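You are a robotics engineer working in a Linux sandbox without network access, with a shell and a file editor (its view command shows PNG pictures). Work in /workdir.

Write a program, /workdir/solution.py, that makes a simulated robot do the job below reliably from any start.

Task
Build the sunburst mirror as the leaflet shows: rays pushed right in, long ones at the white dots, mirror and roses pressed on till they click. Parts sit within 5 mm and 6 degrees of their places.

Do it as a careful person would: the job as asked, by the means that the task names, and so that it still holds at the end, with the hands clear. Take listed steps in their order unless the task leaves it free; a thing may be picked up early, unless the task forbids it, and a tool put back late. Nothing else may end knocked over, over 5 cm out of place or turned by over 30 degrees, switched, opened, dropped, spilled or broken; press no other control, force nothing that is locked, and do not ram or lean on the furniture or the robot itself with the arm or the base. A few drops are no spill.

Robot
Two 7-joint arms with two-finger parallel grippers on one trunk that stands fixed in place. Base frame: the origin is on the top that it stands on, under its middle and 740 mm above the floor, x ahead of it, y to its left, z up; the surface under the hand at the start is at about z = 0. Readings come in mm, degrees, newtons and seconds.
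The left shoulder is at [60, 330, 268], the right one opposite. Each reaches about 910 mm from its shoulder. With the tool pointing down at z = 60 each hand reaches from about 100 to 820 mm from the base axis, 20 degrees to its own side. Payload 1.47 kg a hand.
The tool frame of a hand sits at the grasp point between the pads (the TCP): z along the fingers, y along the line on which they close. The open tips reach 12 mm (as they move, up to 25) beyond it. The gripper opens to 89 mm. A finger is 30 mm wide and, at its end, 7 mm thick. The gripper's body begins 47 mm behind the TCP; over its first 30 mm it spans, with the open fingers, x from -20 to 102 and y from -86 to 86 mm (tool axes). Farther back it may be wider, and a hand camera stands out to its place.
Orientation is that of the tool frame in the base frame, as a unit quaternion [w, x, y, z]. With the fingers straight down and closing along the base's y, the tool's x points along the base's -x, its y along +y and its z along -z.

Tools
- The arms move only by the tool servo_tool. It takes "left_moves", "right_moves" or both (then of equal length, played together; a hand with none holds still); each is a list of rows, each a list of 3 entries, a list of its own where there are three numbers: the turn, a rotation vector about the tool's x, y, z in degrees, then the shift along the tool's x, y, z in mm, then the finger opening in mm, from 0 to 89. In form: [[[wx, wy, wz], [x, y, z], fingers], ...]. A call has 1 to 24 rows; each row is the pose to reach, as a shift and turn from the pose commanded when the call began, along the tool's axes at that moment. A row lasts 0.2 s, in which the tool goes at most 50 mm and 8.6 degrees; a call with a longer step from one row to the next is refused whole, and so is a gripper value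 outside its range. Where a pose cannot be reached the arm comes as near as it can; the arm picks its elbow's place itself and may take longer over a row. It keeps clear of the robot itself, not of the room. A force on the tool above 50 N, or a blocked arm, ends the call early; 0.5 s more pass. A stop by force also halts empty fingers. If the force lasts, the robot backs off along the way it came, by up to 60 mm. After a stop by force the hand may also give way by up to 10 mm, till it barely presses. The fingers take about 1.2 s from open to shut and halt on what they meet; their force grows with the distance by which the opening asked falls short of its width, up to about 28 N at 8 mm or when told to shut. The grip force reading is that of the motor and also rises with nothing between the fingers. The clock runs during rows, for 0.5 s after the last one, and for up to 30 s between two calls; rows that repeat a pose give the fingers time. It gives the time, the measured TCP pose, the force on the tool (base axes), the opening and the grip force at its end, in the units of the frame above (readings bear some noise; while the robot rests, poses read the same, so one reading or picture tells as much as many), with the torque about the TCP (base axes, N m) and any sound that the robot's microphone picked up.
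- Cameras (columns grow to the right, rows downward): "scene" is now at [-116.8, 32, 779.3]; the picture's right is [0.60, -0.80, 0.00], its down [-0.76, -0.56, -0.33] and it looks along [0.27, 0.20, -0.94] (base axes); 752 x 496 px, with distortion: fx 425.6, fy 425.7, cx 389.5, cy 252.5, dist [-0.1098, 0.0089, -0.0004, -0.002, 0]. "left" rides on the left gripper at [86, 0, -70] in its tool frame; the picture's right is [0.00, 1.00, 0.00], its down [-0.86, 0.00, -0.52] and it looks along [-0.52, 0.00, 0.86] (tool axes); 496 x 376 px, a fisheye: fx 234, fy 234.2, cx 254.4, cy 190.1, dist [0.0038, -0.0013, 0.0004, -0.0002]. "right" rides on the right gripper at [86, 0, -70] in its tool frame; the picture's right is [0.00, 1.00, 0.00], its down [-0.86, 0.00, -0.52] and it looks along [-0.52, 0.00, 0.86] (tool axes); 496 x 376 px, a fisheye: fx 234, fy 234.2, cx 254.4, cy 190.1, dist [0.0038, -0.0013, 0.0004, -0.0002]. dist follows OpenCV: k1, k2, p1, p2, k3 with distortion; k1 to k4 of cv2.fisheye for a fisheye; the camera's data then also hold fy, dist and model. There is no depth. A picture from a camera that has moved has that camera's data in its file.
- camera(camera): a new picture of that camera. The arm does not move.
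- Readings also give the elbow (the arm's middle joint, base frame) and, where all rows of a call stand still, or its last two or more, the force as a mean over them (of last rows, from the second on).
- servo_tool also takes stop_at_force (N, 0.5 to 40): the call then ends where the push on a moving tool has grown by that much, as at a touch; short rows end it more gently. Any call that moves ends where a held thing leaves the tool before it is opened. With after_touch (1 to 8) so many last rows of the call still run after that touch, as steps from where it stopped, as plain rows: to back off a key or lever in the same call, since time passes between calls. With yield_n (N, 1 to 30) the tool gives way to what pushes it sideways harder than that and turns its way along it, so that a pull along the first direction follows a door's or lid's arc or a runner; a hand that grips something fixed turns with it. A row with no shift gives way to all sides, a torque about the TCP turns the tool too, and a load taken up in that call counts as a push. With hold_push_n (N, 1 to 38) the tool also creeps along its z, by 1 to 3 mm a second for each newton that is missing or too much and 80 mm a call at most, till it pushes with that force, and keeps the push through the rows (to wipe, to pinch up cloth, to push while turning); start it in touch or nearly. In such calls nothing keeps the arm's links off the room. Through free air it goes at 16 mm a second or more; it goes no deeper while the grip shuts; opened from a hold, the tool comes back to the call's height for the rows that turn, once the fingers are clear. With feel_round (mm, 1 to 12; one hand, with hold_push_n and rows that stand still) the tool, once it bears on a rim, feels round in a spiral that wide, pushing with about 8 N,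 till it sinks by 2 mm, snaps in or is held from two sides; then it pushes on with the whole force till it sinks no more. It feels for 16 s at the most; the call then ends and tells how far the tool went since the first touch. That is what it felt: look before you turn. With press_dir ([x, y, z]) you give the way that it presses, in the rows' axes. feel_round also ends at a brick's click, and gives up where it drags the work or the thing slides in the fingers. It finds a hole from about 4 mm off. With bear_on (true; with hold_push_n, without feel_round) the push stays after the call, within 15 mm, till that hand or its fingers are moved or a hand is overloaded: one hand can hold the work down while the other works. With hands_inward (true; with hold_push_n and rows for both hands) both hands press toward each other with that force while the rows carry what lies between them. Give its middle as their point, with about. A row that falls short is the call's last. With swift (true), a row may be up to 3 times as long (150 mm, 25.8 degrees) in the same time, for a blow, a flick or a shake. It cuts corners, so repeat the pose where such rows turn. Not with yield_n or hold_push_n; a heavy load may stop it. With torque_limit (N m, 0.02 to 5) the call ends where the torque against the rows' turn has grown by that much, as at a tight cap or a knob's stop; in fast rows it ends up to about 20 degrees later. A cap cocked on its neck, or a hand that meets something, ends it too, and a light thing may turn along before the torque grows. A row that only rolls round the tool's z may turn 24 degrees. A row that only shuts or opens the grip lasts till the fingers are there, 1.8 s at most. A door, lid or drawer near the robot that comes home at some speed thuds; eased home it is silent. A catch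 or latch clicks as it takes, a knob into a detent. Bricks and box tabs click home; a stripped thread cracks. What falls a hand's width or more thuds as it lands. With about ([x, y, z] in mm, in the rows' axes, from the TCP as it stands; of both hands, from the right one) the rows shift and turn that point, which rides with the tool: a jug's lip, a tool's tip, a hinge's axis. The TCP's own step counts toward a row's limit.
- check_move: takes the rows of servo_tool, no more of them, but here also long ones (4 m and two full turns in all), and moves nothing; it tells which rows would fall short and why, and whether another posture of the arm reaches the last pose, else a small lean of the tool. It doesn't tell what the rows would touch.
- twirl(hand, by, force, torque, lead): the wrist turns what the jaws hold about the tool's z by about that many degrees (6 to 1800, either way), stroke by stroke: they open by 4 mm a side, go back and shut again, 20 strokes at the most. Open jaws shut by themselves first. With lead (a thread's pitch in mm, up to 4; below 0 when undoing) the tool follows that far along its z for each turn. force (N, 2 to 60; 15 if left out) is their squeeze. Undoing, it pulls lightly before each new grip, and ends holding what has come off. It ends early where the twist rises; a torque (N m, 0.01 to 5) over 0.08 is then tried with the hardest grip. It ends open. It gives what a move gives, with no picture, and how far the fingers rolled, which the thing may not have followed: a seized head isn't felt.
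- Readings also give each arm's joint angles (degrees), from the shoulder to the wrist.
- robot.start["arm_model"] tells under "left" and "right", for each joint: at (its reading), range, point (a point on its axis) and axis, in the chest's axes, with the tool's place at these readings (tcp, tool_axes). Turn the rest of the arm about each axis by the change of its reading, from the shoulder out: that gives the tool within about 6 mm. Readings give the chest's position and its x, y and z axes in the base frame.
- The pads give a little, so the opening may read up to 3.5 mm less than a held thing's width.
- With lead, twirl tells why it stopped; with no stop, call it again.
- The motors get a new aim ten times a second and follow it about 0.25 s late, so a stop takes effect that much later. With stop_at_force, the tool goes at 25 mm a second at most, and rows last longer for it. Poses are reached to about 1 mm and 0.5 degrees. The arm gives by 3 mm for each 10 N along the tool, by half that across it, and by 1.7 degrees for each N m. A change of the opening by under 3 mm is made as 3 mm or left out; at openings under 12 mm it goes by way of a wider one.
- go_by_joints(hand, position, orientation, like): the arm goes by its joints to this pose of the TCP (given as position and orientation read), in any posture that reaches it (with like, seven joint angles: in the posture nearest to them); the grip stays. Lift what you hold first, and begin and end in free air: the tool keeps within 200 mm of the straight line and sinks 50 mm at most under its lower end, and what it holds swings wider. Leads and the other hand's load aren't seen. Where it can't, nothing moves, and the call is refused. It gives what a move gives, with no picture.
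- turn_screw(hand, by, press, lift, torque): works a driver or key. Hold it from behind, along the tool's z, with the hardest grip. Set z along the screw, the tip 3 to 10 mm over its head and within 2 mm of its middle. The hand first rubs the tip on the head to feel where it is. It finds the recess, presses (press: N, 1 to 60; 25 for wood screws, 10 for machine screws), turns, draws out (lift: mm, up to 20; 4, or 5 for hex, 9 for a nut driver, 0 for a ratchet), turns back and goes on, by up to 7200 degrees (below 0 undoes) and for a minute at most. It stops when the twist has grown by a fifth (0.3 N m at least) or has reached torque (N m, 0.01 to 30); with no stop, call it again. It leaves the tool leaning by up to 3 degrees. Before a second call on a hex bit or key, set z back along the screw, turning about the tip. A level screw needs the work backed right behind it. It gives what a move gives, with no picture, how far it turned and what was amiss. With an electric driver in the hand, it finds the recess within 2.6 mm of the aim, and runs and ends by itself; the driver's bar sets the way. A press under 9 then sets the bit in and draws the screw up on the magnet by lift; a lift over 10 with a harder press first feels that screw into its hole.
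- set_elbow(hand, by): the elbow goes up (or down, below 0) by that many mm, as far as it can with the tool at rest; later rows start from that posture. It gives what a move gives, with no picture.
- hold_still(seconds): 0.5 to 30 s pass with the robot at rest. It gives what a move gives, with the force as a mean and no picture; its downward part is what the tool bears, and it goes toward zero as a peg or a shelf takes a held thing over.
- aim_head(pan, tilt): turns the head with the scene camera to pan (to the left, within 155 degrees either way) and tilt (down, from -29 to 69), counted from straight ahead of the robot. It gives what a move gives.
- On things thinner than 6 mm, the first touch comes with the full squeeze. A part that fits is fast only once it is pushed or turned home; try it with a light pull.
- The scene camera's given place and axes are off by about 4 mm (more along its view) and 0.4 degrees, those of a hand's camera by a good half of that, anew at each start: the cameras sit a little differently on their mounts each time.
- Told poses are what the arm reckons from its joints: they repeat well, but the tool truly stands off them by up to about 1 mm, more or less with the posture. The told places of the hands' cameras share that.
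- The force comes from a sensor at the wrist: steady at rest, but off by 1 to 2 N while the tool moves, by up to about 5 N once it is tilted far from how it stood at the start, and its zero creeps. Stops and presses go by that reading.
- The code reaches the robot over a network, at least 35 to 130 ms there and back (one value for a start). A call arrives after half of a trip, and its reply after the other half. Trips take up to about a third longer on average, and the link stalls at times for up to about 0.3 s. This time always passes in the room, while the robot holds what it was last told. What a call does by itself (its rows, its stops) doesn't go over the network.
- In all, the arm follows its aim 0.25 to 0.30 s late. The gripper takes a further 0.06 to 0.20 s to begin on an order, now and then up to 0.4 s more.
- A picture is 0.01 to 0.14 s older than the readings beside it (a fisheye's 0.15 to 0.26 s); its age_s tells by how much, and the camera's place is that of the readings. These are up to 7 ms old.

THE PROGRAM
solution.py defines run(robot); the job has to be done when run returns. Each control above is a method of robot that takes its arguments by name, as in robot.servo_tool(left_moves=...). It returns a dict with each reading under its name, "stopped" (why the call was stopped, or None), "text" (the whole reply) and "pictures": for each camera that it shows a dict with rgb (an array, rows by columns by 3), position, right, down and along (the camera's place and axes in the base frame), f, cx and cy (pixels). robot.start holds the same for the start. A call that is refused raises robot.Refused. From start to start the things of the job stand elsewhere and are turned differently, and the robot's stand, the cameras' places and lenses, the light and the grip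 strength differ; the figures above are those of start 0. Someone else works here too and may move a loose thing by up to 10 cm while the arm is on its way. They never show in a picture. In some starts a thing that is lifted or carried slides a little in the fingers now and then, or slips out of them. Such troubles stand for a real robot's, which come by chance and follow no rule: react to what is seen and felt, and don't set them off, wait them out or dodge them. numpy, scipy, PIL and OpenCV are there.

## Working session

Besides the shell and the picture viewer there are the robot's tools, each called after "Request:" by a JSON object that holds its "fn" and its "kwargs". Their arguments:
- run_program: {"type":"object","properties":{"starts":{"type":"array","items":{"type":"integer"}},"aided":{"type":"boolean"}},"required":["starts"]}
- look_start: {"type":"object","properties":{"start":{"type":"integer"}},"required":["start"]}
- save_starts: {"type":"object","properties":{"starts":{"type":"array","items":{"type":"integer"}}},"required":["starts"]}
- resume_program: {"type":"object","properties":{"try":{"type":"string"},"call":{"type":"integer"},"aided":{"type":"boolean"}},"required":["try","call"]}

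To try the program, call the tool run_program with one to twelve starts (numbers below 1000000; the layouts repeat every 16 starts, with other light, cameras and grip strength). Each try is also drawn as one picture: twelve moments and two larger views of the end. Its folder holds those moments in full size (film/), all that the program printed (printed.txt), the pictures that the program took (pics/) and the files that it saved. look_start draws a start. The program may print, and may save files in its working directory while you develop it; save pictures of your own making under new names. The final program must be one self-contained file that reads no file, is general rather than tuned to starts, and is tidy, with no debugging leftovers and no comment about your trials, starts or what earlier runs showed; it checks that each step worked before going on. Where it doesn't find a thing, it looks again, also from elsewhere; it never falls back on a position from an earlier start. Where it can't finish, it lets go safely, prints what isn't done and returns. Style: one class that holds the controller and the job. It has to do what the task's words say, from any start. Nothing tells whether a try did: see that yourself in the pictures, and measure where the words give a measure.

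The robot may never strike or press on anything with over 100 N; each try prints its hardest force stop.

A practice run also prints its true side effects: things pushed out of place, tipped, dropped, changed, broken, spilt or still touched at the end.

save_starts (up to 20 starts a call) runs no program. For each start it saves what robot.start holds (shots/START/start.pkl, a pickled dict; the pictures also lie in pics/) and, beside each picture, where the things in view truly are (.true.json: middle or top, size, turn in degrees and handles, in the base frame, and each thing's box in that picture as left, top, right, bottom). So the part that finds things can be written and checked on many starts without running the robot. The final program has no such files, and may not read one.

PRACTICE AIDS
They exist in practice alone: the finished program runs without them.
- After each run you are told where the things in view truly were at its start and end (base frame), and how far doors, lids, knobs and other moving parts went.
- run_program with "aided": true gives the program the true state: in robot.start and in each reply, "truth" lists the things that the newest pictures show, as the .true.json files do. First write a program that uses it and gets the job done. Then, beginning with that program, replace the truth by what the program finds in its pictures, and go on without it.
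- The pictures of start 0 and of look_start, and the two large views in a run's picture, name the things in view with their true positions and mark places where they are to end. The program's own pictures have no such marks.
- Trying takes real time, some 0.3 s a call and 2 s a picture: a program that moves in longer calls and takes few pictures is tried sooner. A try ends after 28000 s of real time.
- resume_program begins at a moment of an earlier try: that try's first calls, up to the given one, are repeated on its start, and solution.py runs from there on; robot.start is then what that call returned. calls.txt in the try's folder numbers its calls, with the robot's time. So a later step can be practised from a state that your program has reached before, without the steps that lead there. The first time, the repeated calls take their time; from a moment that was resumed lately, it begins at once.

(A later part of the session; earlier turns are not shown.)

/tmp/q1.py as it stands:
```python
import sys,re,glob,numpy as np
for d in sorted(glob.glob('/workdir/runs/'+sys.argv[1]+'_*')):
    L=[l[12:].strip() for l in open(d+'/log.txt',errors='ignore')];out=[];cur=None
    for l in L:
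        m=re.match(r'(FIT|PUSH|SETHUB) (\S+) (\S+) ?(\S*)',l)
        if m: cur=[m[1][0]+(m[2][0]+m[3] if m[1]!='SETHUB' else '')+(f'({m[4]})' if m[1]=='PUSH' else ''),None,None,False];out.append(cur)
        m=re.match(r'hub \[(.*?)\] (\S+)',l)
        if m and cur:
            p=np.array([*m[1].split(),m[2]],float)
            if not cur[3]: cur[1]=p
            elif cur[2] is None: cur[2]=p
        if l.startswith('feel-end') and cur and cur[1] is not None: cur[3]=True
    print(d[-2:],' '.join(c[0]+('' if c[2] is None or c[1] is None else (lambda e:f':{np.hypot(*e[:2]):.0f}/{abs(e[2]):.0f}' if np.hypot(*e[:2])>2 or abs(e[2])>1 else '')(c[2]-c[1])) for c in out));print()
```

Request:
{"fn": "run_program", "kwargs": {"starts": [38,40,43,44,48,50,51,52,55,57,58,61]}}

```text
start 38: the program ran to its end; ended at 2396 s after 1357 calls; force stops 0; side effects: none; picture: runs/034_start38/film.png
truly, at the start (base frame, mm): sunburst hub middle [208.0, 239.0, 16.0], turned -115.0 degrees; long rosebud ray middle [337.0, 1.0, 18.0], turned -75.0 degrees; long rosebud ray middle [299.0, -9.0, 18.0], turned -75.0 degrees; long rosebud ray middle [260.0, -20.0, 18.0], turned -75.0 degrees; long rosebud ray middle [221.0, -30.0, 18.0], turned -75.0 degrees; long rosebud ray middle [183.0, -41.0, 18.0], turned -75.0 degrees; long rosebud ray middle [144.0, -51.0, 18.0], turned -75.0 degrees; short pearl ray middle [284.0, 607.0, 18.0], turned 83.0 degrees; short pearl ray middle [244.0, 613.0, 18.0], turned 83.0 degrees; short pearl ray middle [204.0, 618.0, 18.0], turned 83.0 degrees; short pearl ray middle [165.0, 623.0, 18.0], turned 83.0 degrees; short pearl ray middle [125.0, 628.0, 18.0], turned 83.0 degrees; short pearl ray middle [85.0, 633.0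, 18.0], turned 83.0 degrees; round gilt mirror middle [42.0, 444.0, 6.0], turned -87.0 degrees; pink paper rose middle [-37.0, 205.0, 15.0], turned -13.0 degrees; pink paper rose middle [28.0, 100.0, 15.0], turned 173.0 degrees
truly, at the end (base frame, mm): sunburst hub middle [60.0, 794.0, 16.0], turned 26.0 degrees; long rosebud ray middle [-52.0, 739.0, 11.0], turned -154.0 degrees; long rosebud ray middle [172.0, 849.0, 11.0], turned 27.0 degrees; long rosebud ray middle [-44.0, 864.0, 11.0], turned 147.0 degrees; long rosebud ray middle [69.0, 918.0, 11.0], turned 86.0 degrees; long rosebud ray middle [52.0, 669.0, 11.0], turned -93.0 degrees; long rosebud ray middle [163.0, 723.0, 11.0], turned -35.0 degrees; short pearl ray middle [16.0, 882.0, 11.0], turned 118.0 degrees; short pearl ray middle [4.0, 712.0, 11.0], turned -124.0 degrees; short pearl ray middle [-37.0, 800.0, 10.0], turned 177.0 degrees; short pearl ray middle [103.0, 706.0, 10.0], turned -64.0 degrees; short pearl ray middle [114.0, 874.0, 10.0], turned 56.0 degrees; short pearl ray middle [157.0, 786.0, 10.0], turned -5.0 degrees; round gilt mirror middle [60.0, 794.0, 28.0], turned 58.0 degrees; pink paper rose middle [56.0, 745.0, 37.0], turned 72.0 degrees; pink paper rose middle [104.0, 815.0, 37.0], turned 78.0 degrees
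The sunburst mirror is built.
calls 1357 real 4811 cpu 322

start 40: the program ran to its end; ended at 3027 s after 1716 calls; force stops 0; side effects: none; picture: runs/034_start40/film.png
truly, at the start (base frame, mm): sunburst hub middle [340.0, 194.0, 16.0], turned 175.0 degrees; long rosebud ray middle [361.0, -4.0, 18.0], turned -102.0 degrees; long rosebud ray middle [322.0, 4.0, 18.0], turned -102.0 degrees; long rosebud ray middle [283.0, 13.0, 18.0], turned -102.0 degrees; long rosebud ray middle [244.0, 21.0, 18.0], turned -102.0 degrees; long rosebud ray middle [205.0, 30.0, 18.0], turned -102.0 degrees; long rosebud ray middle [166.0, 38.0, 18.0], turned -102.0 degrees; short pearl ray middle [322.0, 614.0, 18.0], turned 87.0 degrees; short pearl ray middle [283.0, 616.0, 18.0], turned 87.0 degrees; short pearl ray middle [243.0, 618.0, 18.0], turned 87.0 degrees; short pearl ray middle [203.0, 620.0, 18.0], turned 87.0 degrees; short pearl ray middle [163.0, 622.0, 18.0], turned 87.0 degrees; short pearl ray middle [123.0, 624.0, 18.0], turned 87.0 degrees; round gilt mirror middle [161.0, 370.0, 6.0], turned 67.0 degrees; pink paper rose middle [94.0, 169.0, 15.0], turned -28.0 degrees; pink paper rose middle [92.0, 99.0, 15.0], turned 106.0 degrees
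truly, at the end (base frame, mm): sunburst hub middle [38.0, 733.0, 16.0], turned -69.0 degrees; long rosebud ray middle [-41.0, 636.0, 11.0], turned -129.0 degrees; long rosebud ray middle [118.0, 830.0, 11.0], turned 50.0 degrees; long rosebud ray middle [-7.0, 850.0, 11.0], turned 110.0 degrees; long rosebud ray middle [-86.0, 753.0, 11.0], turned 170.0 degrees; long rosebud ray middle [83.0, 617.0, 11.0], turned -69.0 degrees; long rosebud ray middle [161.0, 713.0, 11.0], turned -10.0 degrees; short pearl ray middle [54.0, 829.0, 10.0], turned 80.0 degrees; short pearl ray middle [-38.0, 795.0, 11.0], turned 140.0 degrees; short pearl ray middle [-53.0, 698.0, 10.0], turned -160.0 degrees; short pearl ray middle [21.0, 637.0, 10.0], turned -101.0 degrees; short pearl ray middle [114.0, 670.0, 10.0], turned -41.0 degrees; short pearl ray middle [130.0, 768.0, 10.0], turned 20.0 degrees; round gilt mirror middle [38.0, 733.0, 28.0], turned 93.0 degrees; pink paper rose middle [-11.0, 741.0, 37.0], turned -6.0 degrees; pink paper rose middle [68.0, 771.0, 37.0], turned 36.0 degrees
Looking again: the fingers missed a part (short).
Looking again: the hub doesn't hold what it should.
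The sunburst mirror is built.
calls 1716 real 4531 cpu 332

start 43: the program ran to its end; ended at 1710 s after 915 calls; force stops 0; side effects: none; picture: runs/034_start43/film.png
truly, at the start (base frame, mm): sunburst hub middle [242.0, -332.0, 16.0], turned -101.0 degrees; long rosebud ray middle [297.0, -567.0, 18.0], turned -54.0 degrees; long rosebud ray middle [265.0, -590.0, 18.0], turned -54.0 degrees; long rosebud ray middle [232.0, -614.0, 18.0], turned -54.0 degrees; long rosebud ray middle [200.0, -638.0, 18.0], turned -54.0 degrees; long rosebud ray middle [168.0, -661.0, 18.0], turned -54.0 degrees; long rosebud ray middle [136.0, -685.0, 18.0], turned -54.0 degrees; short pearl ray middle [247.0, -97.0, 18.0], turned 94.0 degrees; short pearl ray middle [207.0, -100.0, 18.0], turned 94.0 degrees; short pearl ray middle [168.0, -102.0, 18.0], turned 94.0 degrees; short pearl ray middle [128.0, -105.0, 18.0], turned 94.0 degrees; short pearl ray middle [88.0, -108.0, 18.0], turned 94.0 degrees; short pearl ray middle [48.0, -111.0, 18.0], turned 94.0 degrees; round gilt mirror middle [-29.0, -187.0, 6.0], turned 75.0 degrees; pink paper rose middle [81.0, -449.0, 15.0], turned 114.0 degrees; pink paper rose middle [45.0, -572.0, 15.0], turned 2.0 degrees
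truly, at the end (base frame, mm): sunburst hub middle [-81.0, -792.0, 16.0], turned 118.0 degrees; long rosebud ray middle [-206.0, -787.0, 11.0], turned 177.0 degrees; long rosebud ray middle [44.0, -796.0, 11.0], turned -1.0 degrees; long rosebud ray middle [-14.0, -686.0, 11.0], turned 57.0 degrees; long rosebud ray middle [-140.0, -683.0, 11.0], turned 119.0 degrees; long rosebud ray middle [-148.0, -899.0, 11.0], turned -122.0 degrees; long rosebud ray middle [-22.0, -903.0, 11.0], turned -61.0 degrees; short pearl ray middle [6.0, -747.0, 10.0], turned 28.0 degrees; short pearl ray middle [-77.0, -695.0, 10.0], turned 87.0 degrees; short pearl ray middle [-164.0, -739.0, 10.0], turned 146.0 degrees; short pearl ray middle [-168.0, -839.0, 10.0], turned -151.0 degrees; short pearl ray middle [-85.0, -890.0, 10.0], turned -92.0 degrees; short pearl ray middle [2.0, -846.0, 11.0], turned -33.0 degrees; round gilt mirror middle [-81.0, -792.0, 28.0], turned 73.0 degrees; pink paper rose middle [-107.0, -834.0, 37.0], turned -9.0 degrees; pink paper rose middle [-32.0, -794.0, 37.0], turned 1.0 degrees
The sunburst mirror is built.
calls 915 real 3052 cpu 122

start 44: the program ran to its end; ended at 2383 s after 1271 calls; force stops 0; side effects: none; picture: runs/034_start44/film.png
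truly, at the start (base frame, mm): sunburst hub middle [159.0, -71.0, 16.0], turned -108.0 degrees; long rosebud ray middle [53.0, 160.0, 18.0], turned 99.0 degrees; long rosebud ray middle [93.0, 165.0, 18.0], turned 99.0 degrees; long rosebud ray middle [132.0, 171.0, 18.0], turned 99.0 degrees; long rosebud ray middle [172.0, 177.0, 18.0], turned 99.0 degrees; long rosebud ray middle [211.0, 183.0, 18.0], turned 99.0 degrees; long rosebud ray middle [251.0, 189.0, 18.0], turned 99.0 degrees; short pearl ray middle [96.0, -530.0, 18.0], turned -94.0 degrees; short pearl ray middle [136.0, -532.0, 18.0], turned -94.0 degrees; short pearl ray middle [176.0, -535.0, 18.0], turned -94.0 degrees; short pearl ray middle [216.0, -538.0, 18.0], turned -94.0 degrees; short pearl ray middle [256.0, -540.0, 18.0], turned -94.0 degrees; short pearl ray middle [296.0, -543.0, 18.0], turned -94.0 degrees; round gilt mirror middle [230.0, -375.0, 6.0], turned 101.0 degrees; pink paper rose middle [280.0, -6.0, 15.0], turned -23.0 degrees; pink paper rose middle [363.0, 87.0, 15.0], turned -148.0 degrees
truly, at the end (base frame, mm): sunburst hub middle [410.0, 286.0, 16.0], turned -38.0 degrees; long rosebud ray middle [508.0, 208.0, 11.0], turned -39.0 degrees; long rosebud ray middle [393.0, 163.0, 11.0], turned -98.0 degrees; long rosebud ray middle [294.0, 239.0, 11.0], turned -158.0 degrees; long rosebud ray middle [428.0, 411.0, 11.0], turned 82.0 degrees; long rosebud ray middle [527.0, 333.0, 11.0], turned 21.0 degrees; long rosebud ray middle [310.0, 363.0, 11.0], turned 143.0 degrees; short pearl ray middle [507.0, 274.0, 10.0], turned -7.0 degrees; short pearl ray middle [447.0, 196.0, 10.0], turned -68.0 degrees; short pearl ray middle [350.0, 209.0, 10.0], turned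 -128.0 degrees; short pearl ray middle [314.0, 300.0, 11.0], turned 172.0 degrees; short pearl ray middle [372.0, 377.0, 10.0], turned 114.0 degrees; short pearl ray middle [470.0, 365.0, 10.0], turned 53.0 degrees; round gilt mirror middle [410.0, 286.0, 28.0], turned 124.0 degrees; pink paper rose middle [417.0, 335.0, 37.0], turned 60.0 degrees; pink paper rose middle [365.0, 268.0, 37.0], turned -155.0 degrees
The sunburst mirror is built.
calls 1271 real 4516 cpu 291

start 48: the program ran to its end; ended at 1777 s after 983 calls; force stops 0; side effects: none; picture: runs/034_start48/film.png
truly, at the start (base frame, mm): sunburst hub middle [214.0, 144.0, 16.0], turned 109.0 degrees; long rosebud ray middle [-37.0, 500.0, 18.0], turned 83.0 degrees; long rosebud ray middle [3.0, 495.0, 18.0], turned 83.0 degrees; long rosebud ray middle [42.0, 490.0, 18.0], turned 83.0 degrees; long rosebud ray middle [82.0, 485.0, 18.0], turned 83.0 degrees; long rosebud ray middle [122.0, 479.0, 18.0], turned 83.0 degrees; long rosebud ray middle [161.0, 474.0, 18.0], turned 83.0 degrees; short pearl ray middle [-26.0, -134.0, 18.0], turned -94.0 degrees; short pearl ray middle [14.0, -137.0, 18.0], turned -94.0 degrees; short pearl ray middle [54.0, -140.0, 18.0], turned -94.0 degrees; short pearl ray middle [94.0, -142.0, 18.0], turned -94.0 degrees; short pearl ray middle [134.0, -145.0, 18.0], turned -94.0 degrees; short pearl ray middle [173.0, -148.0, 18.0], turned -94.0 degrees; round gilt mirror middle [326.0, 4.0, 6.0], turned -79.0 degrees; pink paper rose middle [174.0, 307.0, 15.0], turned 54.0 degrees; pink paper rose middle [252.0, 427.0, 15.0], turned -115.0 degrees
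truly, at the end (base frame, mm): sunburst hub middle [367.0, 685.0, 16.0], turned -62.0 degrees; long rosebud ray middle [432.0, 791.0, 11.0], turned 59.0 degrees; long rosebud ray middle [307.0, 794.0, 11.0], turned 119.0 degrees; long rosebud ray middle [423.0, 572.0, 11.0], turned -64.0 degrees; long rosebud ray middle [491.0, 680.0, 11.0], turned -2.0 degrees; long rosebud ray middle [298.0, 578.0, 11.0], turned -124.0 degrees; long rosebud ray middle [242.0, 690.0, 11.0], turned 178.0 degrees; short pearl ray middle [454.0, 730.0, 10.0], turned 28.0 degrees; short pearl ray middle [448.0, 631.0, 10.0], turned -34.0 degrees; short pearl ray middle [362.0, 587.0, 10.0], turned -93.0 degrees; short pearl ray middle [280.0, 639.0, 10.0], turned -152.0 degrees; short pearl ray middle [284.0, 737.0, 11.0], turned 148.0 degrees; short pearl ray middle [369.0, 782.0, 10.0], turned 90.0 degrees; round gilt mirror middle [367.0, 685.0, 28.0], turned 129.0 degrees; pink paper rose middle [390.0, 641.0, 37.0], turned 170.0 degrees; pink paper rose middle [318.0, 687.0, 37.0], turned -86.0 degrees
Looking again: the fingers missed a part (rose).
The sunburst mirror is built.
calls 983 real 2730 cpu 145

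start 50: the program ran to its end; ended at 2521 s after 1335 calls; force stops 0; side effects: none; picture: runs/034_start50/film.png
truly, at the start (base frame, mm): sunburst hub middle [6.0, -155.0, 16.0], turned 25.0 degrees; long rosebud ray middle [24.0, 150.0, 18.0], turned 84.0 degrees; long rosebud ray middle [64.0, 146.0, 18.0], turned 84.0 degrees; long rosebud ray middle [104.0, 142.0, 18.0], turned 84.0 degrees; long rosebud ray middle [144.0, 138.0, 18.0], turned 84.0 degrees; long rosebud ray middle [184.0, 134.0, 18.0], turned 84.0 degrees; long rosebud ray middle [223.0, 130.0, 18.0], turned 84.0 degrees; short pearl ray middle [16.0, -472.0, 18.0], turned -119.0 degrees; short pearl ray middle [51.0, -491.0, 18.0], turned -119.0 degrees; short pearl ray middle [86.0, -511.0, 18.0], turned -119.0 degrees; short pearl ray middle [121.0, -530.0, 18.0], turned -119.0 degrees; short pearl ray middle [156.0, -549.0, 18.0], turned -119.0 degrees; short pearl ray middle [191.0, -568.0, 18.0], turned -119.0 degrees; round gilt mirror middle [185.0, -262.0, 6.0], turned 41.0 degrees; pink paper rose middle [279.0, -168.0, 15.0], turned -82.0 degrees; pink paper rose middle [265.0, -32.0, 15.0], turned 70.0 degrees
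truly, at the end (base frame, mm): sunburst hub middle [360.0, 336.0, 16.0], turned 94.0 degrees; long rosebud ray middle [473.0, 280.0, 11.0], turned -27.0 degrees; long rosebud ray middle [370.0, 210.0, 11.0], turned -85.0 degrees; long rosebud ray middle [256.0, 266.0, 11.0], turned -146.0 degrees; long rosebud ray middle [247.0, 389.0, 11.0], turned 156.0 degrees; long rosebud ray middle [465.0, 405.0, 11.0], turned 33.0 degrees; long rosebud ray middle [352.0, 461.0, 11.0], turned 93.0 degrees; short pearl ray middle [458.0, 343.0, 10.0], turned 4.0 degrees; short pearl ray middle [415.0, 254.0, 11.0], turned -58.0 degrees; short pearl ray middle [318.0, 249.0, 10.0], turned -116.0 degrees; short pearl ray middle [262.0, 329.0, 11.0], turned -176.0 degrees; short pearl ray middle [305.0, 416.0, 10.0], turned 125.0 degrees; short pearl ray middle [403.0, 423.0, 10.0], turned 63.0 degrees; round gilt mirror middle [360.0, 336.0, 28.0], turned -16.0 degrees; pink paper rose middle [320.0, 309.0, 37.0], turned -107.0 degrees; pink paper rose middle [357.0, 385.0, 37.0], turned -74.0 degrees
The sunburst mirror is built.
calls 1335 real 3354 cpu 189

start 51: the program ran to its end; ended at 1775 s after 1026 calls; force stops 0; side effects: none; picture: runs/034_start51/film.png
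truly, at the start (base frame, mm): sunburst hub middle [245.0, -122.0, 16.0], turned -167.0 degrees; long rosebud ray middle [-19.0, 165.0, 18.0], turned 95.0 degrees; long rosebud ray middle [21.0, 169.0, 18.0], turned 95.0 degrees; long rosebud ray middle [61.0, 172.0, 18.0], turned 95.0 degrees; long rosebud ray middle [101.0, 175.0, 18.0], turned 95.0 degrees; long rosebud ray middle [141.0, 179.0, 18.0], turned 95.0 degrees; long rosebud ray middle [180.0, 182.0, 18.0], turned 95.0 degrees; short pearl ray middle [-51.0, -548.0, 18.0], turned -85.0 degrees; short pearl ray middle [-11.0, -545.0, 18.0], turned -85.0 degrees; short pearl ray middle [29.0, -541.0, 18.0], turned -85.0 degrees; short pearl ray middle [69.0, -538.0, 18.0], turned -85.0 degrees; short pearl ray middle [109.0, -534.0, 18.0], turned -85.0 degrees; short pearl ray middle [149.0, -531.0, 18.0], turned -85.0 degrees; round gilt mirror middle [231.0, -359.0, 6.0], turned 73.0 degrees; pink paper rose middle [237.0, 53.0, 15.0], turned -105.0 degrees; pink paper rose middle [282.0, 130.0, 15.0], turned -170.0 degrees
truly, at the end (base frame, mm): sunburst hub middle [359.0, -555.0, 16.0], turned 93.0 degrees; long rosebud ray middle [470.0, -613.0, 11.0], turned -28.0 degrees; long rosebud ray middle [464.0, -488.0, 11.0], turned 33.0 degrees; long rosebud ray middle [365.0, -680.0, 11.0], turned -88.0 degrees; long rosebud ray middle [248.0, -498.0, 11.0], turned 153.0 degrees; long rosebud ray middle [253.0, -622.0, 11.0], turned -148.0 degrees; short pearl ray middle [404.0, -468.0, 10.0], turned 63.0 degrees; short pearl ray middle [307.0, -474.0, 10.0], turned 123.0 degrees; short pearl ray middle [314.0, -643.0, 10.0], turned -118.0 degrees; short pearl ray middle [456.0, -550.0, 10.0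], turned 4.0 degrees; short pearl ray middle [412.0, -639.0, 11.0], turned -58.0 degrees; short pearl ray middle [262.0, -561.0, 11.0], turned -177.0 degrees; round gilt mirror middle [359.0, -555.0, 28.0], turned -14.0 degrees; pink paper rose middle [357.0, -506.0, 37.0], turned 168.0 degrees; pink paper rose middle [318.0, -582.0, 37.0], turned -136.0 degrees; pink paper rose middle [403.0, -578.0, 37.0], turned -45.0 degrees
Looking again: the fingers missed a part (rose).
The sunburst mirror is built.
calls 1026 real 2545 cpu 148

start 52: the program ran to its end; ended at 1885 s after 1026 calls; force stops 0; side effects: none; picture: runs/034_start52/film.png
truly, at the start (base frame, mm): sunburst hub middle [221.0, 135.0, 16.0], turned -96.0 degrees; long rosebud ray middle [331.0, -55.0, 18.0], turned -82.0 degrees; long rosebud ray middle [291.0, -61.0, 18.0], turned -82.0 degrees; long rosebud ray middle [252.0, -67.0, 18.0], turned -82.0 degrees; long rosebud ray middle [212.0, -73.0, 18.0], turned -82.0 degrees; long rosebud ray middle [172.0, -79.0, 18.0], turned -82.0 degrees; long rosebud ray middle [133.0, -85.0, 18.0], turned -82.0 degrees; short pearl ray middle [315.0, 648.0, 18.0], turned 82.0 degrees; short pearl ray middle [276.0, 653.0, 18.0], turned 82.0 degrees; short pearl ray middle [236.0, 659.0, 18.0], turned 82.0 degrees; short pearl ray middle [196.0, 665.0, 18.0], turned 82.0 degrees; short pearl ray middle [157.0, 670.0, 18.0], turned 82.0 degrees; short pearl ray middle [117.0, 676.0, 18.0], turned 82.0 degrees; round gilt mirror middle [42.0, 455.0, 6.0], turned -167.0 degrees; pink paper rose middle [-18.0, 171.0, 15.0], turned -172.0 degrees; pink paper rose middle [36.0, 83.0, 15.0], turned 166.0 degrees
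truly, at the end (base frame, mm): sunburst hub middle [-12.0, 772.0, 16.0], turned 113.0 degrees; long rosebud ray middle [-87.0, 672.0, 11.0], turned -127.0 degrees; long rosebud ray middle [65.0, 870.0, 11.0], turned 52.0 degrees; long rosebud ray middle [-60.0, 887.0, 11.0], turned 112.0 degrees; long rosebud ray middle [-136.0, 786.0, 11.0], turned 173.0 degrees; long rosebud ray middle [37.0, 656.0, 11.0], turned -67.0 degrees; long rosebud ray middle [113.0, 755.0, 11.0], turned -8.0 degrees; short pearl ray middle [-101.0, 733.0, 11.0], turned -156.0 degrees; short pearl ray middle [-90.0, 830.0, 10.0], turned 143.0 degrees; short pearl ray middle [-23.0, 673.0, 10.0], turned -96.0 degrees; short pearl ray middle [66.0, 713.0, 11.0], turned -37.0 degrees; short pearl ray middle [78.0, 809.0, 10.0], turned 21.0 degrees; short pearl ray middle [0.0, 868.0, 10.0], turned 83.0 degrees; round gilt mirror middle [-12.0, 772.0, 28.0], turned -54.0 degrees; pink paper rose middle [-41.0, 732.0, 37.0], turned 61.0 degrees; pink paper rose middle [37.0, 766.0, 37.0], turned -141.0 degrees
The sunburst mirror is built.
calls 1026 real 3751 cpu 261

start 55: the program ran to its end; ended at 1799 s after 1023 calls; force stops 0; side effects: sb rose1 is still touched; picture: runs/034_start55/film.png
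truly, at the start (base frame, mm): sunburst hub middle [230.0, -306.0, 16.0], turned -172.0 degrees; long rosebud ray middle [331.0, -520.0, 18.0], turned -75.0 degrees; long rosebud ray middle [292.0, -531.0, 18.0], turned -75.0 degrees; long rosebud ray middle [253.0, -541.0, 18.0], turned -75.0 degrees; long rosebud ray middle [215.0, -551.0, 18.0], turned -75.0 degrees; long rosebud ray middle [176.0, -562.0, 18.0], turned -75.0 degrees; long rosebud ray middle [137.0, -572.0, 18.0], turned -75.0 degrees; short pearl ray middle [386.0, 42.0, 18.0], turned 105.0 degrees; short pearl ray middle [348.0, 32.0, 18.0], turned 105.0 degrees; short pearl ray middle [309.0, 21.0, 18.0], turned 105.0 degrees; short pearl ray middle [270.0, 11.0, 18.0], turned 105.0 degrees; short pearl ray middle [232.0, 1.0, 18.0], turned 105.0 degrees; short pearl ray middle [155.0, -18.0, 9.0], turned -167.0 degrees; round gilt mirror middle [14.0, -141.0, 6.0], turned -27.0 degrees; pink paper rose middle [-19.0, -416.0, 15.0], turned 60.0 degrees; pink paper rose middle [55.0, -576.0, 15.0], turned 128.0 degrees
truly, at the end (base frame, mm): sunburst hub middle [-22.0, -742.0, 16.0], turned 58.0 degrees; long rosebud ray middle [43.0, -634.0, 11.0], turned 59.0 degrees; long rosebud ray middle [103.0, -747.0, 11.0], turned -3.0 degrees; long rosebud ray middle [-87.0, -849.0, 11.0], turned -121.0 degrees; long rosebud ray middle [38.0, -853.0, 11.0], turned -61.0 degrees; short pearl ray middle [65.0, -695.0, 10.0], turned 29.0 degrees; short pearl ray middle [-25.0, -841.0, 11.0], turned -93.0 degrees; short pearl ray middle [61.0, -793.0, 10.0], turned -32.0 degrees; round gilt mirror middle [-22.0, -742.0, 28.0], turned 91.0 degrees; pink paper rose middle [-19.0, -416.0, 15.0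], turned 60.0 degrees; pink paper rose middle [217.0, -747.0, 90.0], turned -5.0 degrees; pink paper rose middle [97.0, 97.0, 15.0], turned -27.0 degrees; long ray rack middle [240.0, -542.0, 9.0], turned 105.0 degrees; bundle of envelopes middle [-140.0, 710.0, 7.0], turned 96.0 degrees
Looking again: the right arm did not get there.
Looking again: a part (rose) slipped out of the fingers.
Traceback (most recent call last):
  File "solution.py", line 2023, in fit
    goal = self.fetch(parts, goals)
  File "solution.py", line 1810, in fetch
    elif self.take(part, plan):
         ~~~~~~~~~^^^^^^^^^^^^
  File "solution.py", line 1703, in take
    righted = self.held.axes @ turn(1, plan.style.righting)
                                       ^^^^^^^^^^^^^^^^^^^
AttributeError: 'types.SimpleNamespace' object has no attribute 'righting'
calls 1023 real 2485 cpu 136

start 57: the program ran to its end; ended at 2115 s after 1203 calls; force stops 0; side effects: none; picture: runs/034_start57/film.png
truly, at the start (base frame, mm): sunburst hub middle [188.0, -155.0, 16.0], turned 21.0 degrees; long rosebud ray middle [-29.0, 163.0, 18.0], turned 99.0 degrees; long rosebud ray middle [10.0, 169.0, 18.0], turned 99.0 degrees; long rosebud ray middle [50.0, 175.0, 18.0], turned 99.0 degrees; long rosebud ray middle [89.0, 181.0, 18.0], turned 99.0 degrees; long rosebud ray middle [129.0, 188.0, 18.0], turned 99.0 degrees; long rosebud ray middle [168.0, 194.0, 18.0], turned 99.0 degrees; short pearl ray middle [64.0, -475.0, 18.0], turned -87.0 degrees; short pearl ray middle [104.0, -473.0, 18.0], turned -87.0 degrees; short pearl ray middle [144.0, -472.0, 18.0], turned -87.0 degrees; short pearl ray middle [184.0, -470.0, 18.0], turned -87.0 degrees; short pearl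 ray middle [224.0, -468.0, 18.0], turned -87.0 degrees; short pearl ray middle [264.0, -466.0, 18.0], turned -87.0 degrees; round gilt mirror middle [285.0, -344.0, 6.0], turned 142.0 degrees; pink paper rose middle [344.0, -36.0, 15.0], turned -65.0 degrees; pink paper rose middle [238.0, 145.0, 15.0], turned 179.0 degrees
truly, at the end (base frame, mm): sunburst hub middle [254.0, -695.0, 16.0], turned -109.0 degrees; long rosebud ray middle [132.0, -721.0, 11.0], turned -167.0 degrees; long rosebud ray middle [377.0, -669.0, 11.0], turned 13.0 degrees; long rosebud ray middle [293.0, -577.0, 11.0], turned 72.0 degrees; long rosebud ray middle [337.0, -789.0, 11.0], turned -48.0 degrees; long rosebud ray middle [172.0, -602.0, 11.0], turned 131.0 degrees; long rosebud ray middle [213.0, -814.0, 11.0], turned -109.0 degrees; short pearl ray middle [347.0, -727.0, 10.0], turned -18.0 degrees; short pearl ray middle [328.0, -630.0, 10.0], turned 41.0 degrees; short pearl ray middle [272.0, -791.0, 10.0], turned -79.0 degrees; short pearl ray middle [181.0, -761.0, 10.0], turned -137.0 degrees; short pearl ray middle [236.0, -599.0, 11.0], turned 99.0 degrees; short pearl ray middle [161.0, -665.0, 10.0], turned 163.0 degrees; round gilt mirror middle [254.0, -695.0, 28.0], turned -147.0 degrees; pink paper rose middle [238.0, -742.0, 37.0], turned -84.0 degrees; pink paper rose middle [302.0, -686.0, 37.0], turned 10.0 degrees
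Looking again: the fingers missed a part (hub).
Looking again: the hub doesn't hold what it should.
The sunburst mirror is built.
calls 1203 real 3317 cpu 179

start 58: the program ran to its end; ended at 3152 s after 1738 calls; force stops 0; side effects: none; picture: runs/034_start58/film.png
truly, at the start (base frame, mm): sunburst hub middle [74.0, -149.0, 16.0], turned -158.0 degrees; long rosebud ray middle [75.0, 103.0, 18.0], turned 96.0 degrees; long rosebud ray middle [115.0, 107.0, 18.0], turned 96.0 degrees; long rosebud ray middle [154.0, 112.0, 18.0], turned 96.0 degrees; long rosebud ray middle [194.0, 116.0, 18.0], turned 96.0 degrees; long rosebud ray middle [234.0, 121.0, 18.0], turned 96.0 degrees; long rosebud ray middle [274.0, 125.0, 18.0], turned 96.0 degrees; short pearl ray middle [9.0, -553.0, 18.0], turned -108.0 degrees; short pearl ray middle [47.0, -565.0, 18.0], turned -108.0 degrees; short pearl ray middle [85.0, -577.0, 18.0], turned -108.0 degrees; short pearl ray middle [123.0, -589.0, 18.0], turned -108.0 degrees; short pearl ray middle [161.0, -602.0, 18.0], turned -108.0 degrees; short pearl ray middle [200.0, -614.0, 18.0], turned -108.0 degrees; round gilt mirror middle [355.0, -389.0, 6.0], turned 78.0 degrees; pink paper rose middle [221.0, -138.0, 15.0], turned 120.0 degrees; pink paper rose middle [282.0, -17.0, 15.0], turned -81.0 degrees
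truly, at the end (base frame, mm): sunburst hub middle [384.0, -562.0, 16.0], turned 94.0 degrees; long rosebud ray middle [497.0, -615.0, 11.0], turned -25.0 degrees; long rosebud ray middle [396.0, -686.0, 11.0], turned -84.0 degrees; long rosebud ray middle [282.0, -633.0, 11.0], turned -145.0 degrees; long rosebud ray middle [373.0, -437.0, 11.0], turned 96.0 degrees; long rosebud ray middle [488.0, -490.0, 11.0], turned 35.0 degrees; long rosebud ray middle [271.0, -507.0, 11.0], turned 155.0 degrees; short pearl ray middle [481.0, -554.0, 10.0], turned 5.0 degrees; short pearl ray middle [439.0, -643.0, 11.0], turned -56.0 degrees; short pearl ray middle [343.0, -650.0, 10.0], turned -114.0 degrees; short pearl ray middle [286.0, -569.0, 10.0], turned -176.0 degrees; short pearl ray middle [426.0, -473.0, 10.0], turned 66.0 degrees; round gilt mirror middle [384.0, -562.0, 28.0], turned 174.0 degrees; pink paper rose middle [344.0, -589.0, 37.0], turned -57.0 degrees; pink paper rose middle [381.0, -513.0, 37.0], turned 135.0 degrees; pink paper rose middle [429.0, -583.0, 37.0], turned 2.0 degrees
Looking again: the fingers missed a part (mirror).
The sunburst mirror is built.
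calls 1738 real 5081 cpu 226

start 61: the program ran to its end; ended at 2127 s after 1130 calls; force stops 0; side effects: none; picture: runs/034_start61/film.png
truly, at the start (base frame, mm): sunburst hub middle [295.0, 155.0, 16.0], turned 66.0 degrees; long rosebud ray middle [341.0, -93.0, 18.0], turned -88.0 degrees; long rosebud ray middle [301.0, -95.0, 18.0], turned -88.0 degrees; long rosebud ray middle [261.0, -96.0, 18.0], turned -88.0 degrees; long rosebud ray middle [221.0, -98.0, 18.0], turned -88.0 degrees; long rosebud ray middle [181.0, -99.0, 18.0], turned -88.0 degrees; long rosebud ray middle [141.0, -100.0, 18.0], turned -88.0 degrees; short pearl ray middle [325.0, 669.0, 18.0], turned 115.0 degrees; short pearl ray middle [289.0, 653.0, 18.0], turned 115.0 degrees; short pearl ray middle [253.0, 636.0, 18.0], turned 115.0 degrees; short pearl ray middle [216.0, 619.0, 18.0], turned 115.0 degrees; short pearl ray middle [180.0, 602.0, 18.0], turned 115.0 degrees; short pearl ray middle [144.0, 586.0, 18.0], turned 115.0 degrees; round gilt mirror middle [79.0, 470.0, 6.0], turned -155.0 degrees; pink paper rose middle [78.0, 166.0, 15.0], turned -12.0 degrees; pink paper rose middle [6.0, 205.0, 15.0], turned 88.0 degrees
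truly, at the end (base frame, mm): sunburst hub middle [33.0, 702.0, 16.0], turned -121.0 degrees; long rosebud ray middle [-92.0, 705.0, 11.0], turned 178.0 degrees; long rosebud ray middle [96.0, 809.0, 11.0], turned 59.0 degrees; long rosebud ray middle [-28.0, 811.0, 11.0], turned 119.0 degrees; long rosebud ray middle [-31.0, 595.0, 11.0], turned -121.0 degrees; long rosebud ray middle [94.0, 592.0, 11.0], turned -61.0 degrees; long rosebud ray middle [157.0, 701.0, 11.0], turned -1.0 degrees; short pearl ray middle [118.0, 653.0, 11.0], turned -30.0 degrees; short pearl ray middle [34.0, 800.0, 11.0], turned 89.0 degrees; short pearl ray middle [-52.0, 654.0, 10.0], turned -151.0 degrees; short pearl ray middle [32.0, 603.0, 10.0], turned -90.0 degrees; short pearl ray middle [-51.0, 752.0, 10.0], turned 149.0 degrees; short pearl ray middle [118.0, 749.0, 10.0], turned 28.0 degrees; round gilt mirror middle [33.0, 702.0, 28.0], turned 144.0 degrees; pink paper rose middle [8.0, 660.0, 37.0], turned 105.0 degrees; pink paper rose middle [82.0, 702.0, 37.0], turned -3.0 degrees
The sunburst mirror is built.
calls 1130 real 3716 cpu 318
```

```bash
cd /workdir; dev/py /tmp/q1.py 034 | grep .; for d in runs/034_*; do echo ${d: -2} $(grep -c "snap" $d/log.txt) $(grep -c "thud" $d/log.txt) $(grep inspect $d/log.txt | tail -1 | cut -c22-); done
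```

```text
38 S:562/22 Fl0 Fl60 Fl120 Fl180 Fl240 Pl240(2.4) Fl300 Fs30 Fs90 Fs150 Fs210:7/0 Pl180(6.9) Pl240(7.4) Pl120(2.5) Ps210(6.2):4/0 Pl240(4.4) Pl300(2.7):2/0 Ps210(5.4):4/1 Pl180(6.7) Pl240(5.1) Pl120(0.8) Ps150(4.7) S:21/2 Pl180(3.8) Pl120(1.2) Fs270:2/1 Ps270(1.9) Fs330 Pl240(5.8) Pl300(5.3) Pl180(2.6) Fm0 Fr0 Fr120 Fr240 Pl180(4.0) Pl240(3.8) Pl120(1.3) Pl300(1.2) Pl0(0.4) Ps270(3.5) Ps210(3.3) Ps150(2.7) Pl240(4.4) Pl180(3.9) Pl120(-0.3) Pl60(-0.0)
40 S:602/6 Fl0 Fl60 Fl120 Fl180 Fl240 Fl300 S:19/1 Pl60(5.8) Pl120(2.8) Fs270 Fs270:2/0 Fs30 S:20/1 Pl120(5.1) Pl300(4.4):2/1 Pl180(2.7):2/1 Pl240(3.4) Pl0(2.1) Fl60 Ps270(5.4) S:3/3 Fs90:6/1 Pl120(6.0):7/1 Pl60(7.8) Pl120(7.2) Pl180(5.7):3/0 Pl240(0.9) Ps90(5.5):6/0 Pl120(5.4) Pl60(3.8) Ps30(5.1) Ps90(4.2):4/0 Ps90(3.0) S:19/2 Pl180(2.8):3/1 Pl240(2.4) Fs150 Fs210 Ps270(3.2) Fs330:3/0 Ps330(2.9):2/1 Pl300(4.9):2/0 Pl240(5.2) Pl180(3.5):3/0 Pl0(2.1) Pl120(1.4):3/0 Ps270(5.1) Ps210(4.0) Pl180(3.0):3/0 Fm0 Pl120(0.8) Ps150(3.1) Ps210(3.9) Pl240(3.9) Fr0 Fr120 Fr240 Pl300(0.4) Ps270(3.3) Pl0(1.1) Ps330(3.1) Pl300(2.3) Pl240(1.4)
43 S:553/19 Fl0 Fl60 Fl120:3/0 Fl180:2/0 Fl240 Fl300 Fs30 Fs90:3/0 Ps90(2.4) Fs150 Fs210:3/0 Fs270 Fs330:6/0 Pl300(5.0) Pl0(6.4) Pl60(5.2) Ps330(6.8):5/0 Pl0(4.2) Pl300(4.9) Ps30(6.7):2/1 Ps330(4.5) Fm0 Fr0 Pl0(4.2) Pl60(4.1) Ps30(3.9) Ps90(3.9) Fr120 Pl120(3.2) Fr240
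44 S:437/10 Fl0:5/0 Pl0(4.5) Fl60:4/1 Pl60(4.7) Pl0(3.0) Fl120 S:6/0 Fl180 Pl180(2.4) Fl240:3/1 Pl240(1.1) Fl300:2/0 Fs30 Ps30(2.1) Fs90 Fs150:5/1 Pl180(6.3) Pl120(4.5) Pl60(4.3) Ps150(5.9):2/0 Ps150(5.3):6/0 Pl180(7.8) Pl120(9.3):2/0 Ps90(5.9):2/1 Ps150(4.3) Ps150(3.1) S:22/3 Pl300(6.4) Pl240(6.6):3/0 Pl180(7.6) Fs210 Fs270 Fs330 Fm0 Fr60 Fr180:2/0 Fr300:3/0
48 S:555/8 Fl0 Fl60 Fl120 Fl180 Fl240:3/1 Pl240(2.4) Pl180(2.8) Fl300 Fs30 Fs90:7/1 Pl120(6.8) Pl60(7.2) Ps90(6.1):3/0 Ps90(3.6):2/0 Ps90(2.6) Fs150:2/0 Ps150(2.5) Fs210 Fs270 Fs330:2/0 Pl120(4.7) Fm0 Pl60(3.1) Pl180(3.4) Fr0 Fr0 Fr120 Fr240 Ps150(3.9) Ps210(2.3) Pl120(2.8)
50 S:604/9 Fl0 Fl60 Fl120 Fl180 Fl240 Fl300 Fs30 Fs90 Fs150:4/1 Pl120(3.3) Ps150(2.4):3/0 Ps90(3.3) Fs210 Fs270:4/1 Pl240(4.7) Pl180(3.5) Ps270(6.6):7/0 Pl240(6.0) Pl300(3.6) Ps210(7.9) Ps270(5.1):6/0 Pl240(5.9) Pl300(4.4) Pl180(3.0) Pl240(2.9) Ps270(5.2):3/0 Ps210(5.8) Ps270(3.5):3/0 Ps270(3.0):3/0 S:24/2 Pl300(5.8) Pl240(2.0) Fs330 Fm0 Fr60 Fr180 Fr300:2/0 Pl180(1.6) Ps210(2.8)
51 S:447/19 Fl0 Fl60 Fl120 Fl180 Fl240 Fl300 Fs30 Fs90 Fs150:3/0 Ps150(2.6) Fs210 Fs270:7/1 Pl180(6.7) Pl240(6.1) Pl300(3.8) Ps270(7.0):5/0 Pl240(5.9) Pl300(5.4) Ps210(9.5) Ps270(5.2):5/0 Pl240(4.6) Pl300(4.3) Pl180(3.0) Ps270(4.9) Ps210(4.7) S:23/5 Pl300(3.1) Pl240(3.2) Fs330 Fm0 Fr60 Fr180 Fr300 Pl60(2.1) Pl120(2.3) Ps90(2.7)
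52 Fl0 Fl60 Fl120 Fl180:3/0 Pl180(3.3) Fl240 Fl300 Pl300(2.2) Fs30 Ps30(1.9) Fs90 Fs150 Fs210 Fs270:5/0 Pl300(4.7) Pl240(6.1) Ps270(7.3):6/0 Pl300(5.7) Pl240(6.3) Pl0(2.1) Ps270(6.0):2/0 Ps210(3.5) Fs330 Pl300(4.3) Fm0 Pl240(3.5) Fr60 Fr180 Fr300 Ps270(2.9) Pl120(0.5) Pl180(2.2) Ps150(2.4) Ps90(1.4)
55 S:505/7 Fl0 Fl60:2/0 Pl60(2.7) Fl120 Fl180 Fl240 Fl300 Fs30:3/0 Ps30(2.6) Fs90 Fs150:2/0 Fs210 Fs270:7/1 Pl300(5.0) Pl240(6.8) Pl180(3.5) Ps270(6.2):5/0 Pl240(4.2) Ps210(8.6) Ps270(4.9):2/1 Ps270(2.9) Fs330 Fs330 Pl300(4.5) Pl240(5.4) Pl180(6.8) Ps210(5.0) S:15/7 Ps90(2.6) Fm0 Pl120(1.9):1/1 Pl0(2.5) Ps330(3.1) Fm0 Fr60 Fr60
57 S S:588/13 Fl0 Fl60 Fl120 Fl180 Fl240 Fl300:2/1 Pl240(-0.6) Fs30 Fs90:7/0 Pl60(6.4):2/0 Pl120(7.4) Pl0(3.2) Ps90(6.4):5/0 Pl60(6.4) Pl120(5.3) Ps90(5.9):6/0 Pl120(4.8) Pl60(5.9) Ps90(5.6):5/0 Pl120(4.1) Pl60(4.9) Ps30(5.8) Ps90(3.9):4/0 Ps90(2.9) S:29/2 Pl60(3.4) Fl300 Fs150:4/0 Ps150(3.1) Fs210 Fs270 Fs330:3/0 Ps330(2.2):2/0 Pl300(4.4) Pl0(4.2) Fm0 Fr0 Fr120 Fr240 Pl240(2.1) Ps270(2.6)
58 S:506/14 Fl0:9/1 Pl0(8.3) Fl60 Pl60(3.4):3/0 Fl120 Fl180 Fl240 Fl300 Fs30 Fs90 S:8/1 Pl240(12.0) Pl300(5.8) Pl120(2.4) Pl60(4.0):3/0 Ps90(5.0):2/0 Ps30(3.5) S:6/1 Pl120(4.4) Pl60(6.5):4/0 Pl0(3.9) Ps90(4.0) S:3/0 Pl120(0.3) Fs150:5/1 Pl120(3.2) Pl60(4.0):2/0 Ps90(6.2) Ps150(5.3):3/0 Ps30(3.5):2/0 Ps150(2.9):2/0 Ps90(4.7) Ps150(2.6):3/1 S:14/3 Pl60(6.0) Pl120(6.1) Pl180(3.9) Ps90(6.2) Ps30(4.4) Fs210 Fs270:6/0 Pl240(4.3) Pl300(5.2) Ps270(5.8):4/0 Ps270(3.1) Ps210(2.4) S:6/1 Pl300(3.9) Pl0(4.2) Pl240(3.7) Ps90(2.1) S Pl240(3.8) Ps150(2.5) Ps210(3.6) Fs330 Fm0 Pl120(3.4) Pl60(3.6) Ps90(4.2) Ps30(3.8) Pl0(1.9) Fr60 Fr180 Pl60(3.8):2/0 Pl120(3.9) Ps90(4.5) Fr300:4/1 Pl0(3.6) Pl60(3.9) Pl300(3.8) Ps30(4.7) Ps330(4.2)
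61 S:605/10 Fl0 Fl60 Fl120 Fl180 Fl240:4/1 Pl240(3.5) Fl300 Pl180(2.0) S:18/2 Fs90:4/0 Pl60(4.1) Pl120(4.6) Ps90(4.3) Fs30:7/1 Pl60(5.7) Pl0(7.6):2/0 Pl300(1.4) Ps30(5.4):3/0 Ps30(3.1):3/0 Fs150:2/0 Fs210 S:25/1 Fs270:2/0 Fs330 Pl300(3.8) Pl240(4.8) Pl0(4.3) Fm0 Fr60:4/0 Fr180 Fr300 Ps330(2.3) Ps30(2.9) Ps210(2.5) Pl240(3.3) Pl300(3.3) Pl0(2.0) Pl180(1.6)
38 4 0 l0:0.2/2 l60:2.0 l120:0.7/2 l180:2.2/2 l240:1.7 l300:1.3 s30:0.2 s90:1.4/2 s150:0.3/2 s210:2.3 s270:1.4 s330:1.1 m0:0.0 r0:0.0 r120:0.0 r240:0.0
40 4 0 l0:1.4/-2 l60:1.7 l120:0.8 l180:2.8 l240:-0.1 l300:1.2 s30:0.4 s90:1.4 s150:0.8 s210:0.7/-2 s270:2.0/-2 s330:2.2 m0:0.0 r0:0.0 r120:0.0 r240:0.0
43 4 0 l0:0.3 l60:2.5 l120:-0.3/2 l180:1.1 l240:-0.1 l300:1.3 s30:1.1 s90:0.4 s150:2.1 s210:1.4 s270:0.4 s330:1.7 m0:0.0 r0:0.0 r120:0.0 r240:0.0
44 4 0 l0:1.5 l60:1.9 l120:1.5 l180:1.1 l240:0.2 l300:1.7 s30:1.9 s90:1.5 s150:0.2 s210:1.3 s270:0.6 s330:1.0 m0:0.0 r60:0.0 r180:0.0 r300:0.0
48 4 0 l0:-0.4/2 l60:1.2/2 l120:0.5 l180:2.0 l240:2.0 l300:0.9 s30:0.3 s90:1.3 s150:1.3 s210:0.7 s270:0.5 s330:1.8 m0:0.0 r0:0.0 r120:0.0 r240:0.0
50 4 0 l0:-0.2/-2 l60:0.1 l120:-0.1/2 l180:2.2 l240:1.5 l300:2.0 s30:-0.2 s90:0.6 s150:1.5 s210:0.3 s270:2.2 s330:1.1 m0:0.0 r60:0.0 r180:0.0 r300:0.0
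51 4 0 l0:-0.9 l60:0.5/2 l120:0.2 l180:1.8 l240:-0.0 l300:0.5 s30:0.5 s90:0.6 s150:0.9 s210:2.4 s270:2.2 s330:-0.4 m0:0.0 r60:0.0 r180:0.0 r300:0.0
52 4 0 l0:0.1/-2 l60:1.0 l120:0.4 l180:0.8 l240:0.6 l300:1.6 s30:0.6 s90:0.8 s150:0.5 s210:2.3 s270:0.2 s330:0.7/-2 m0:0.0 r60:0.0 r180:0.0 r300:0.0
55 1 0 l0:-0.2 l60:2.0/2 l120:0.2 l180:2.8 l240:0.1 l300:1.7 s30:1.7 s90:1.0 s150:0.7 s210:2.3 s270:1.1 s330:0.1 m0:0.0 r60:EMPTY r180:EMPTY r300:EMPTY
57 4 0 l0:1.0/2 l60:0.7 l120:-0.5 l180:0.5/2 l240:0.3 l300:0.6/2 s30:2.0 s90:0.8/-2 s150:1.0 s210:1.0 s270:-0.0 s330:1.5 m0:0.0 r0:0.0 r120:0.0 r240:0.0
58 4 0 l0:1.4 l60:1.9/2 l120:1.1 l180:-1.5 l240:0.3/2 l300:1.3/2 s30:0.3 s90:2.9 s150:2.4 s210:1.3 s270:1.8 s330:0.3 m0:0.0 r60:0.0 r180:0.0 r300:0.0
61 4 0 l0:-0.4 l60:0.2 l120:0.0 l180:0.5 l240:0.7 l300:0.0 s30:-0.2 s90:0.3 s150:0.7 s210:1.8 s270:1.8 s330:0.6 m0:0.0 r60:0.0 r180:0.0 r300:0.0
```

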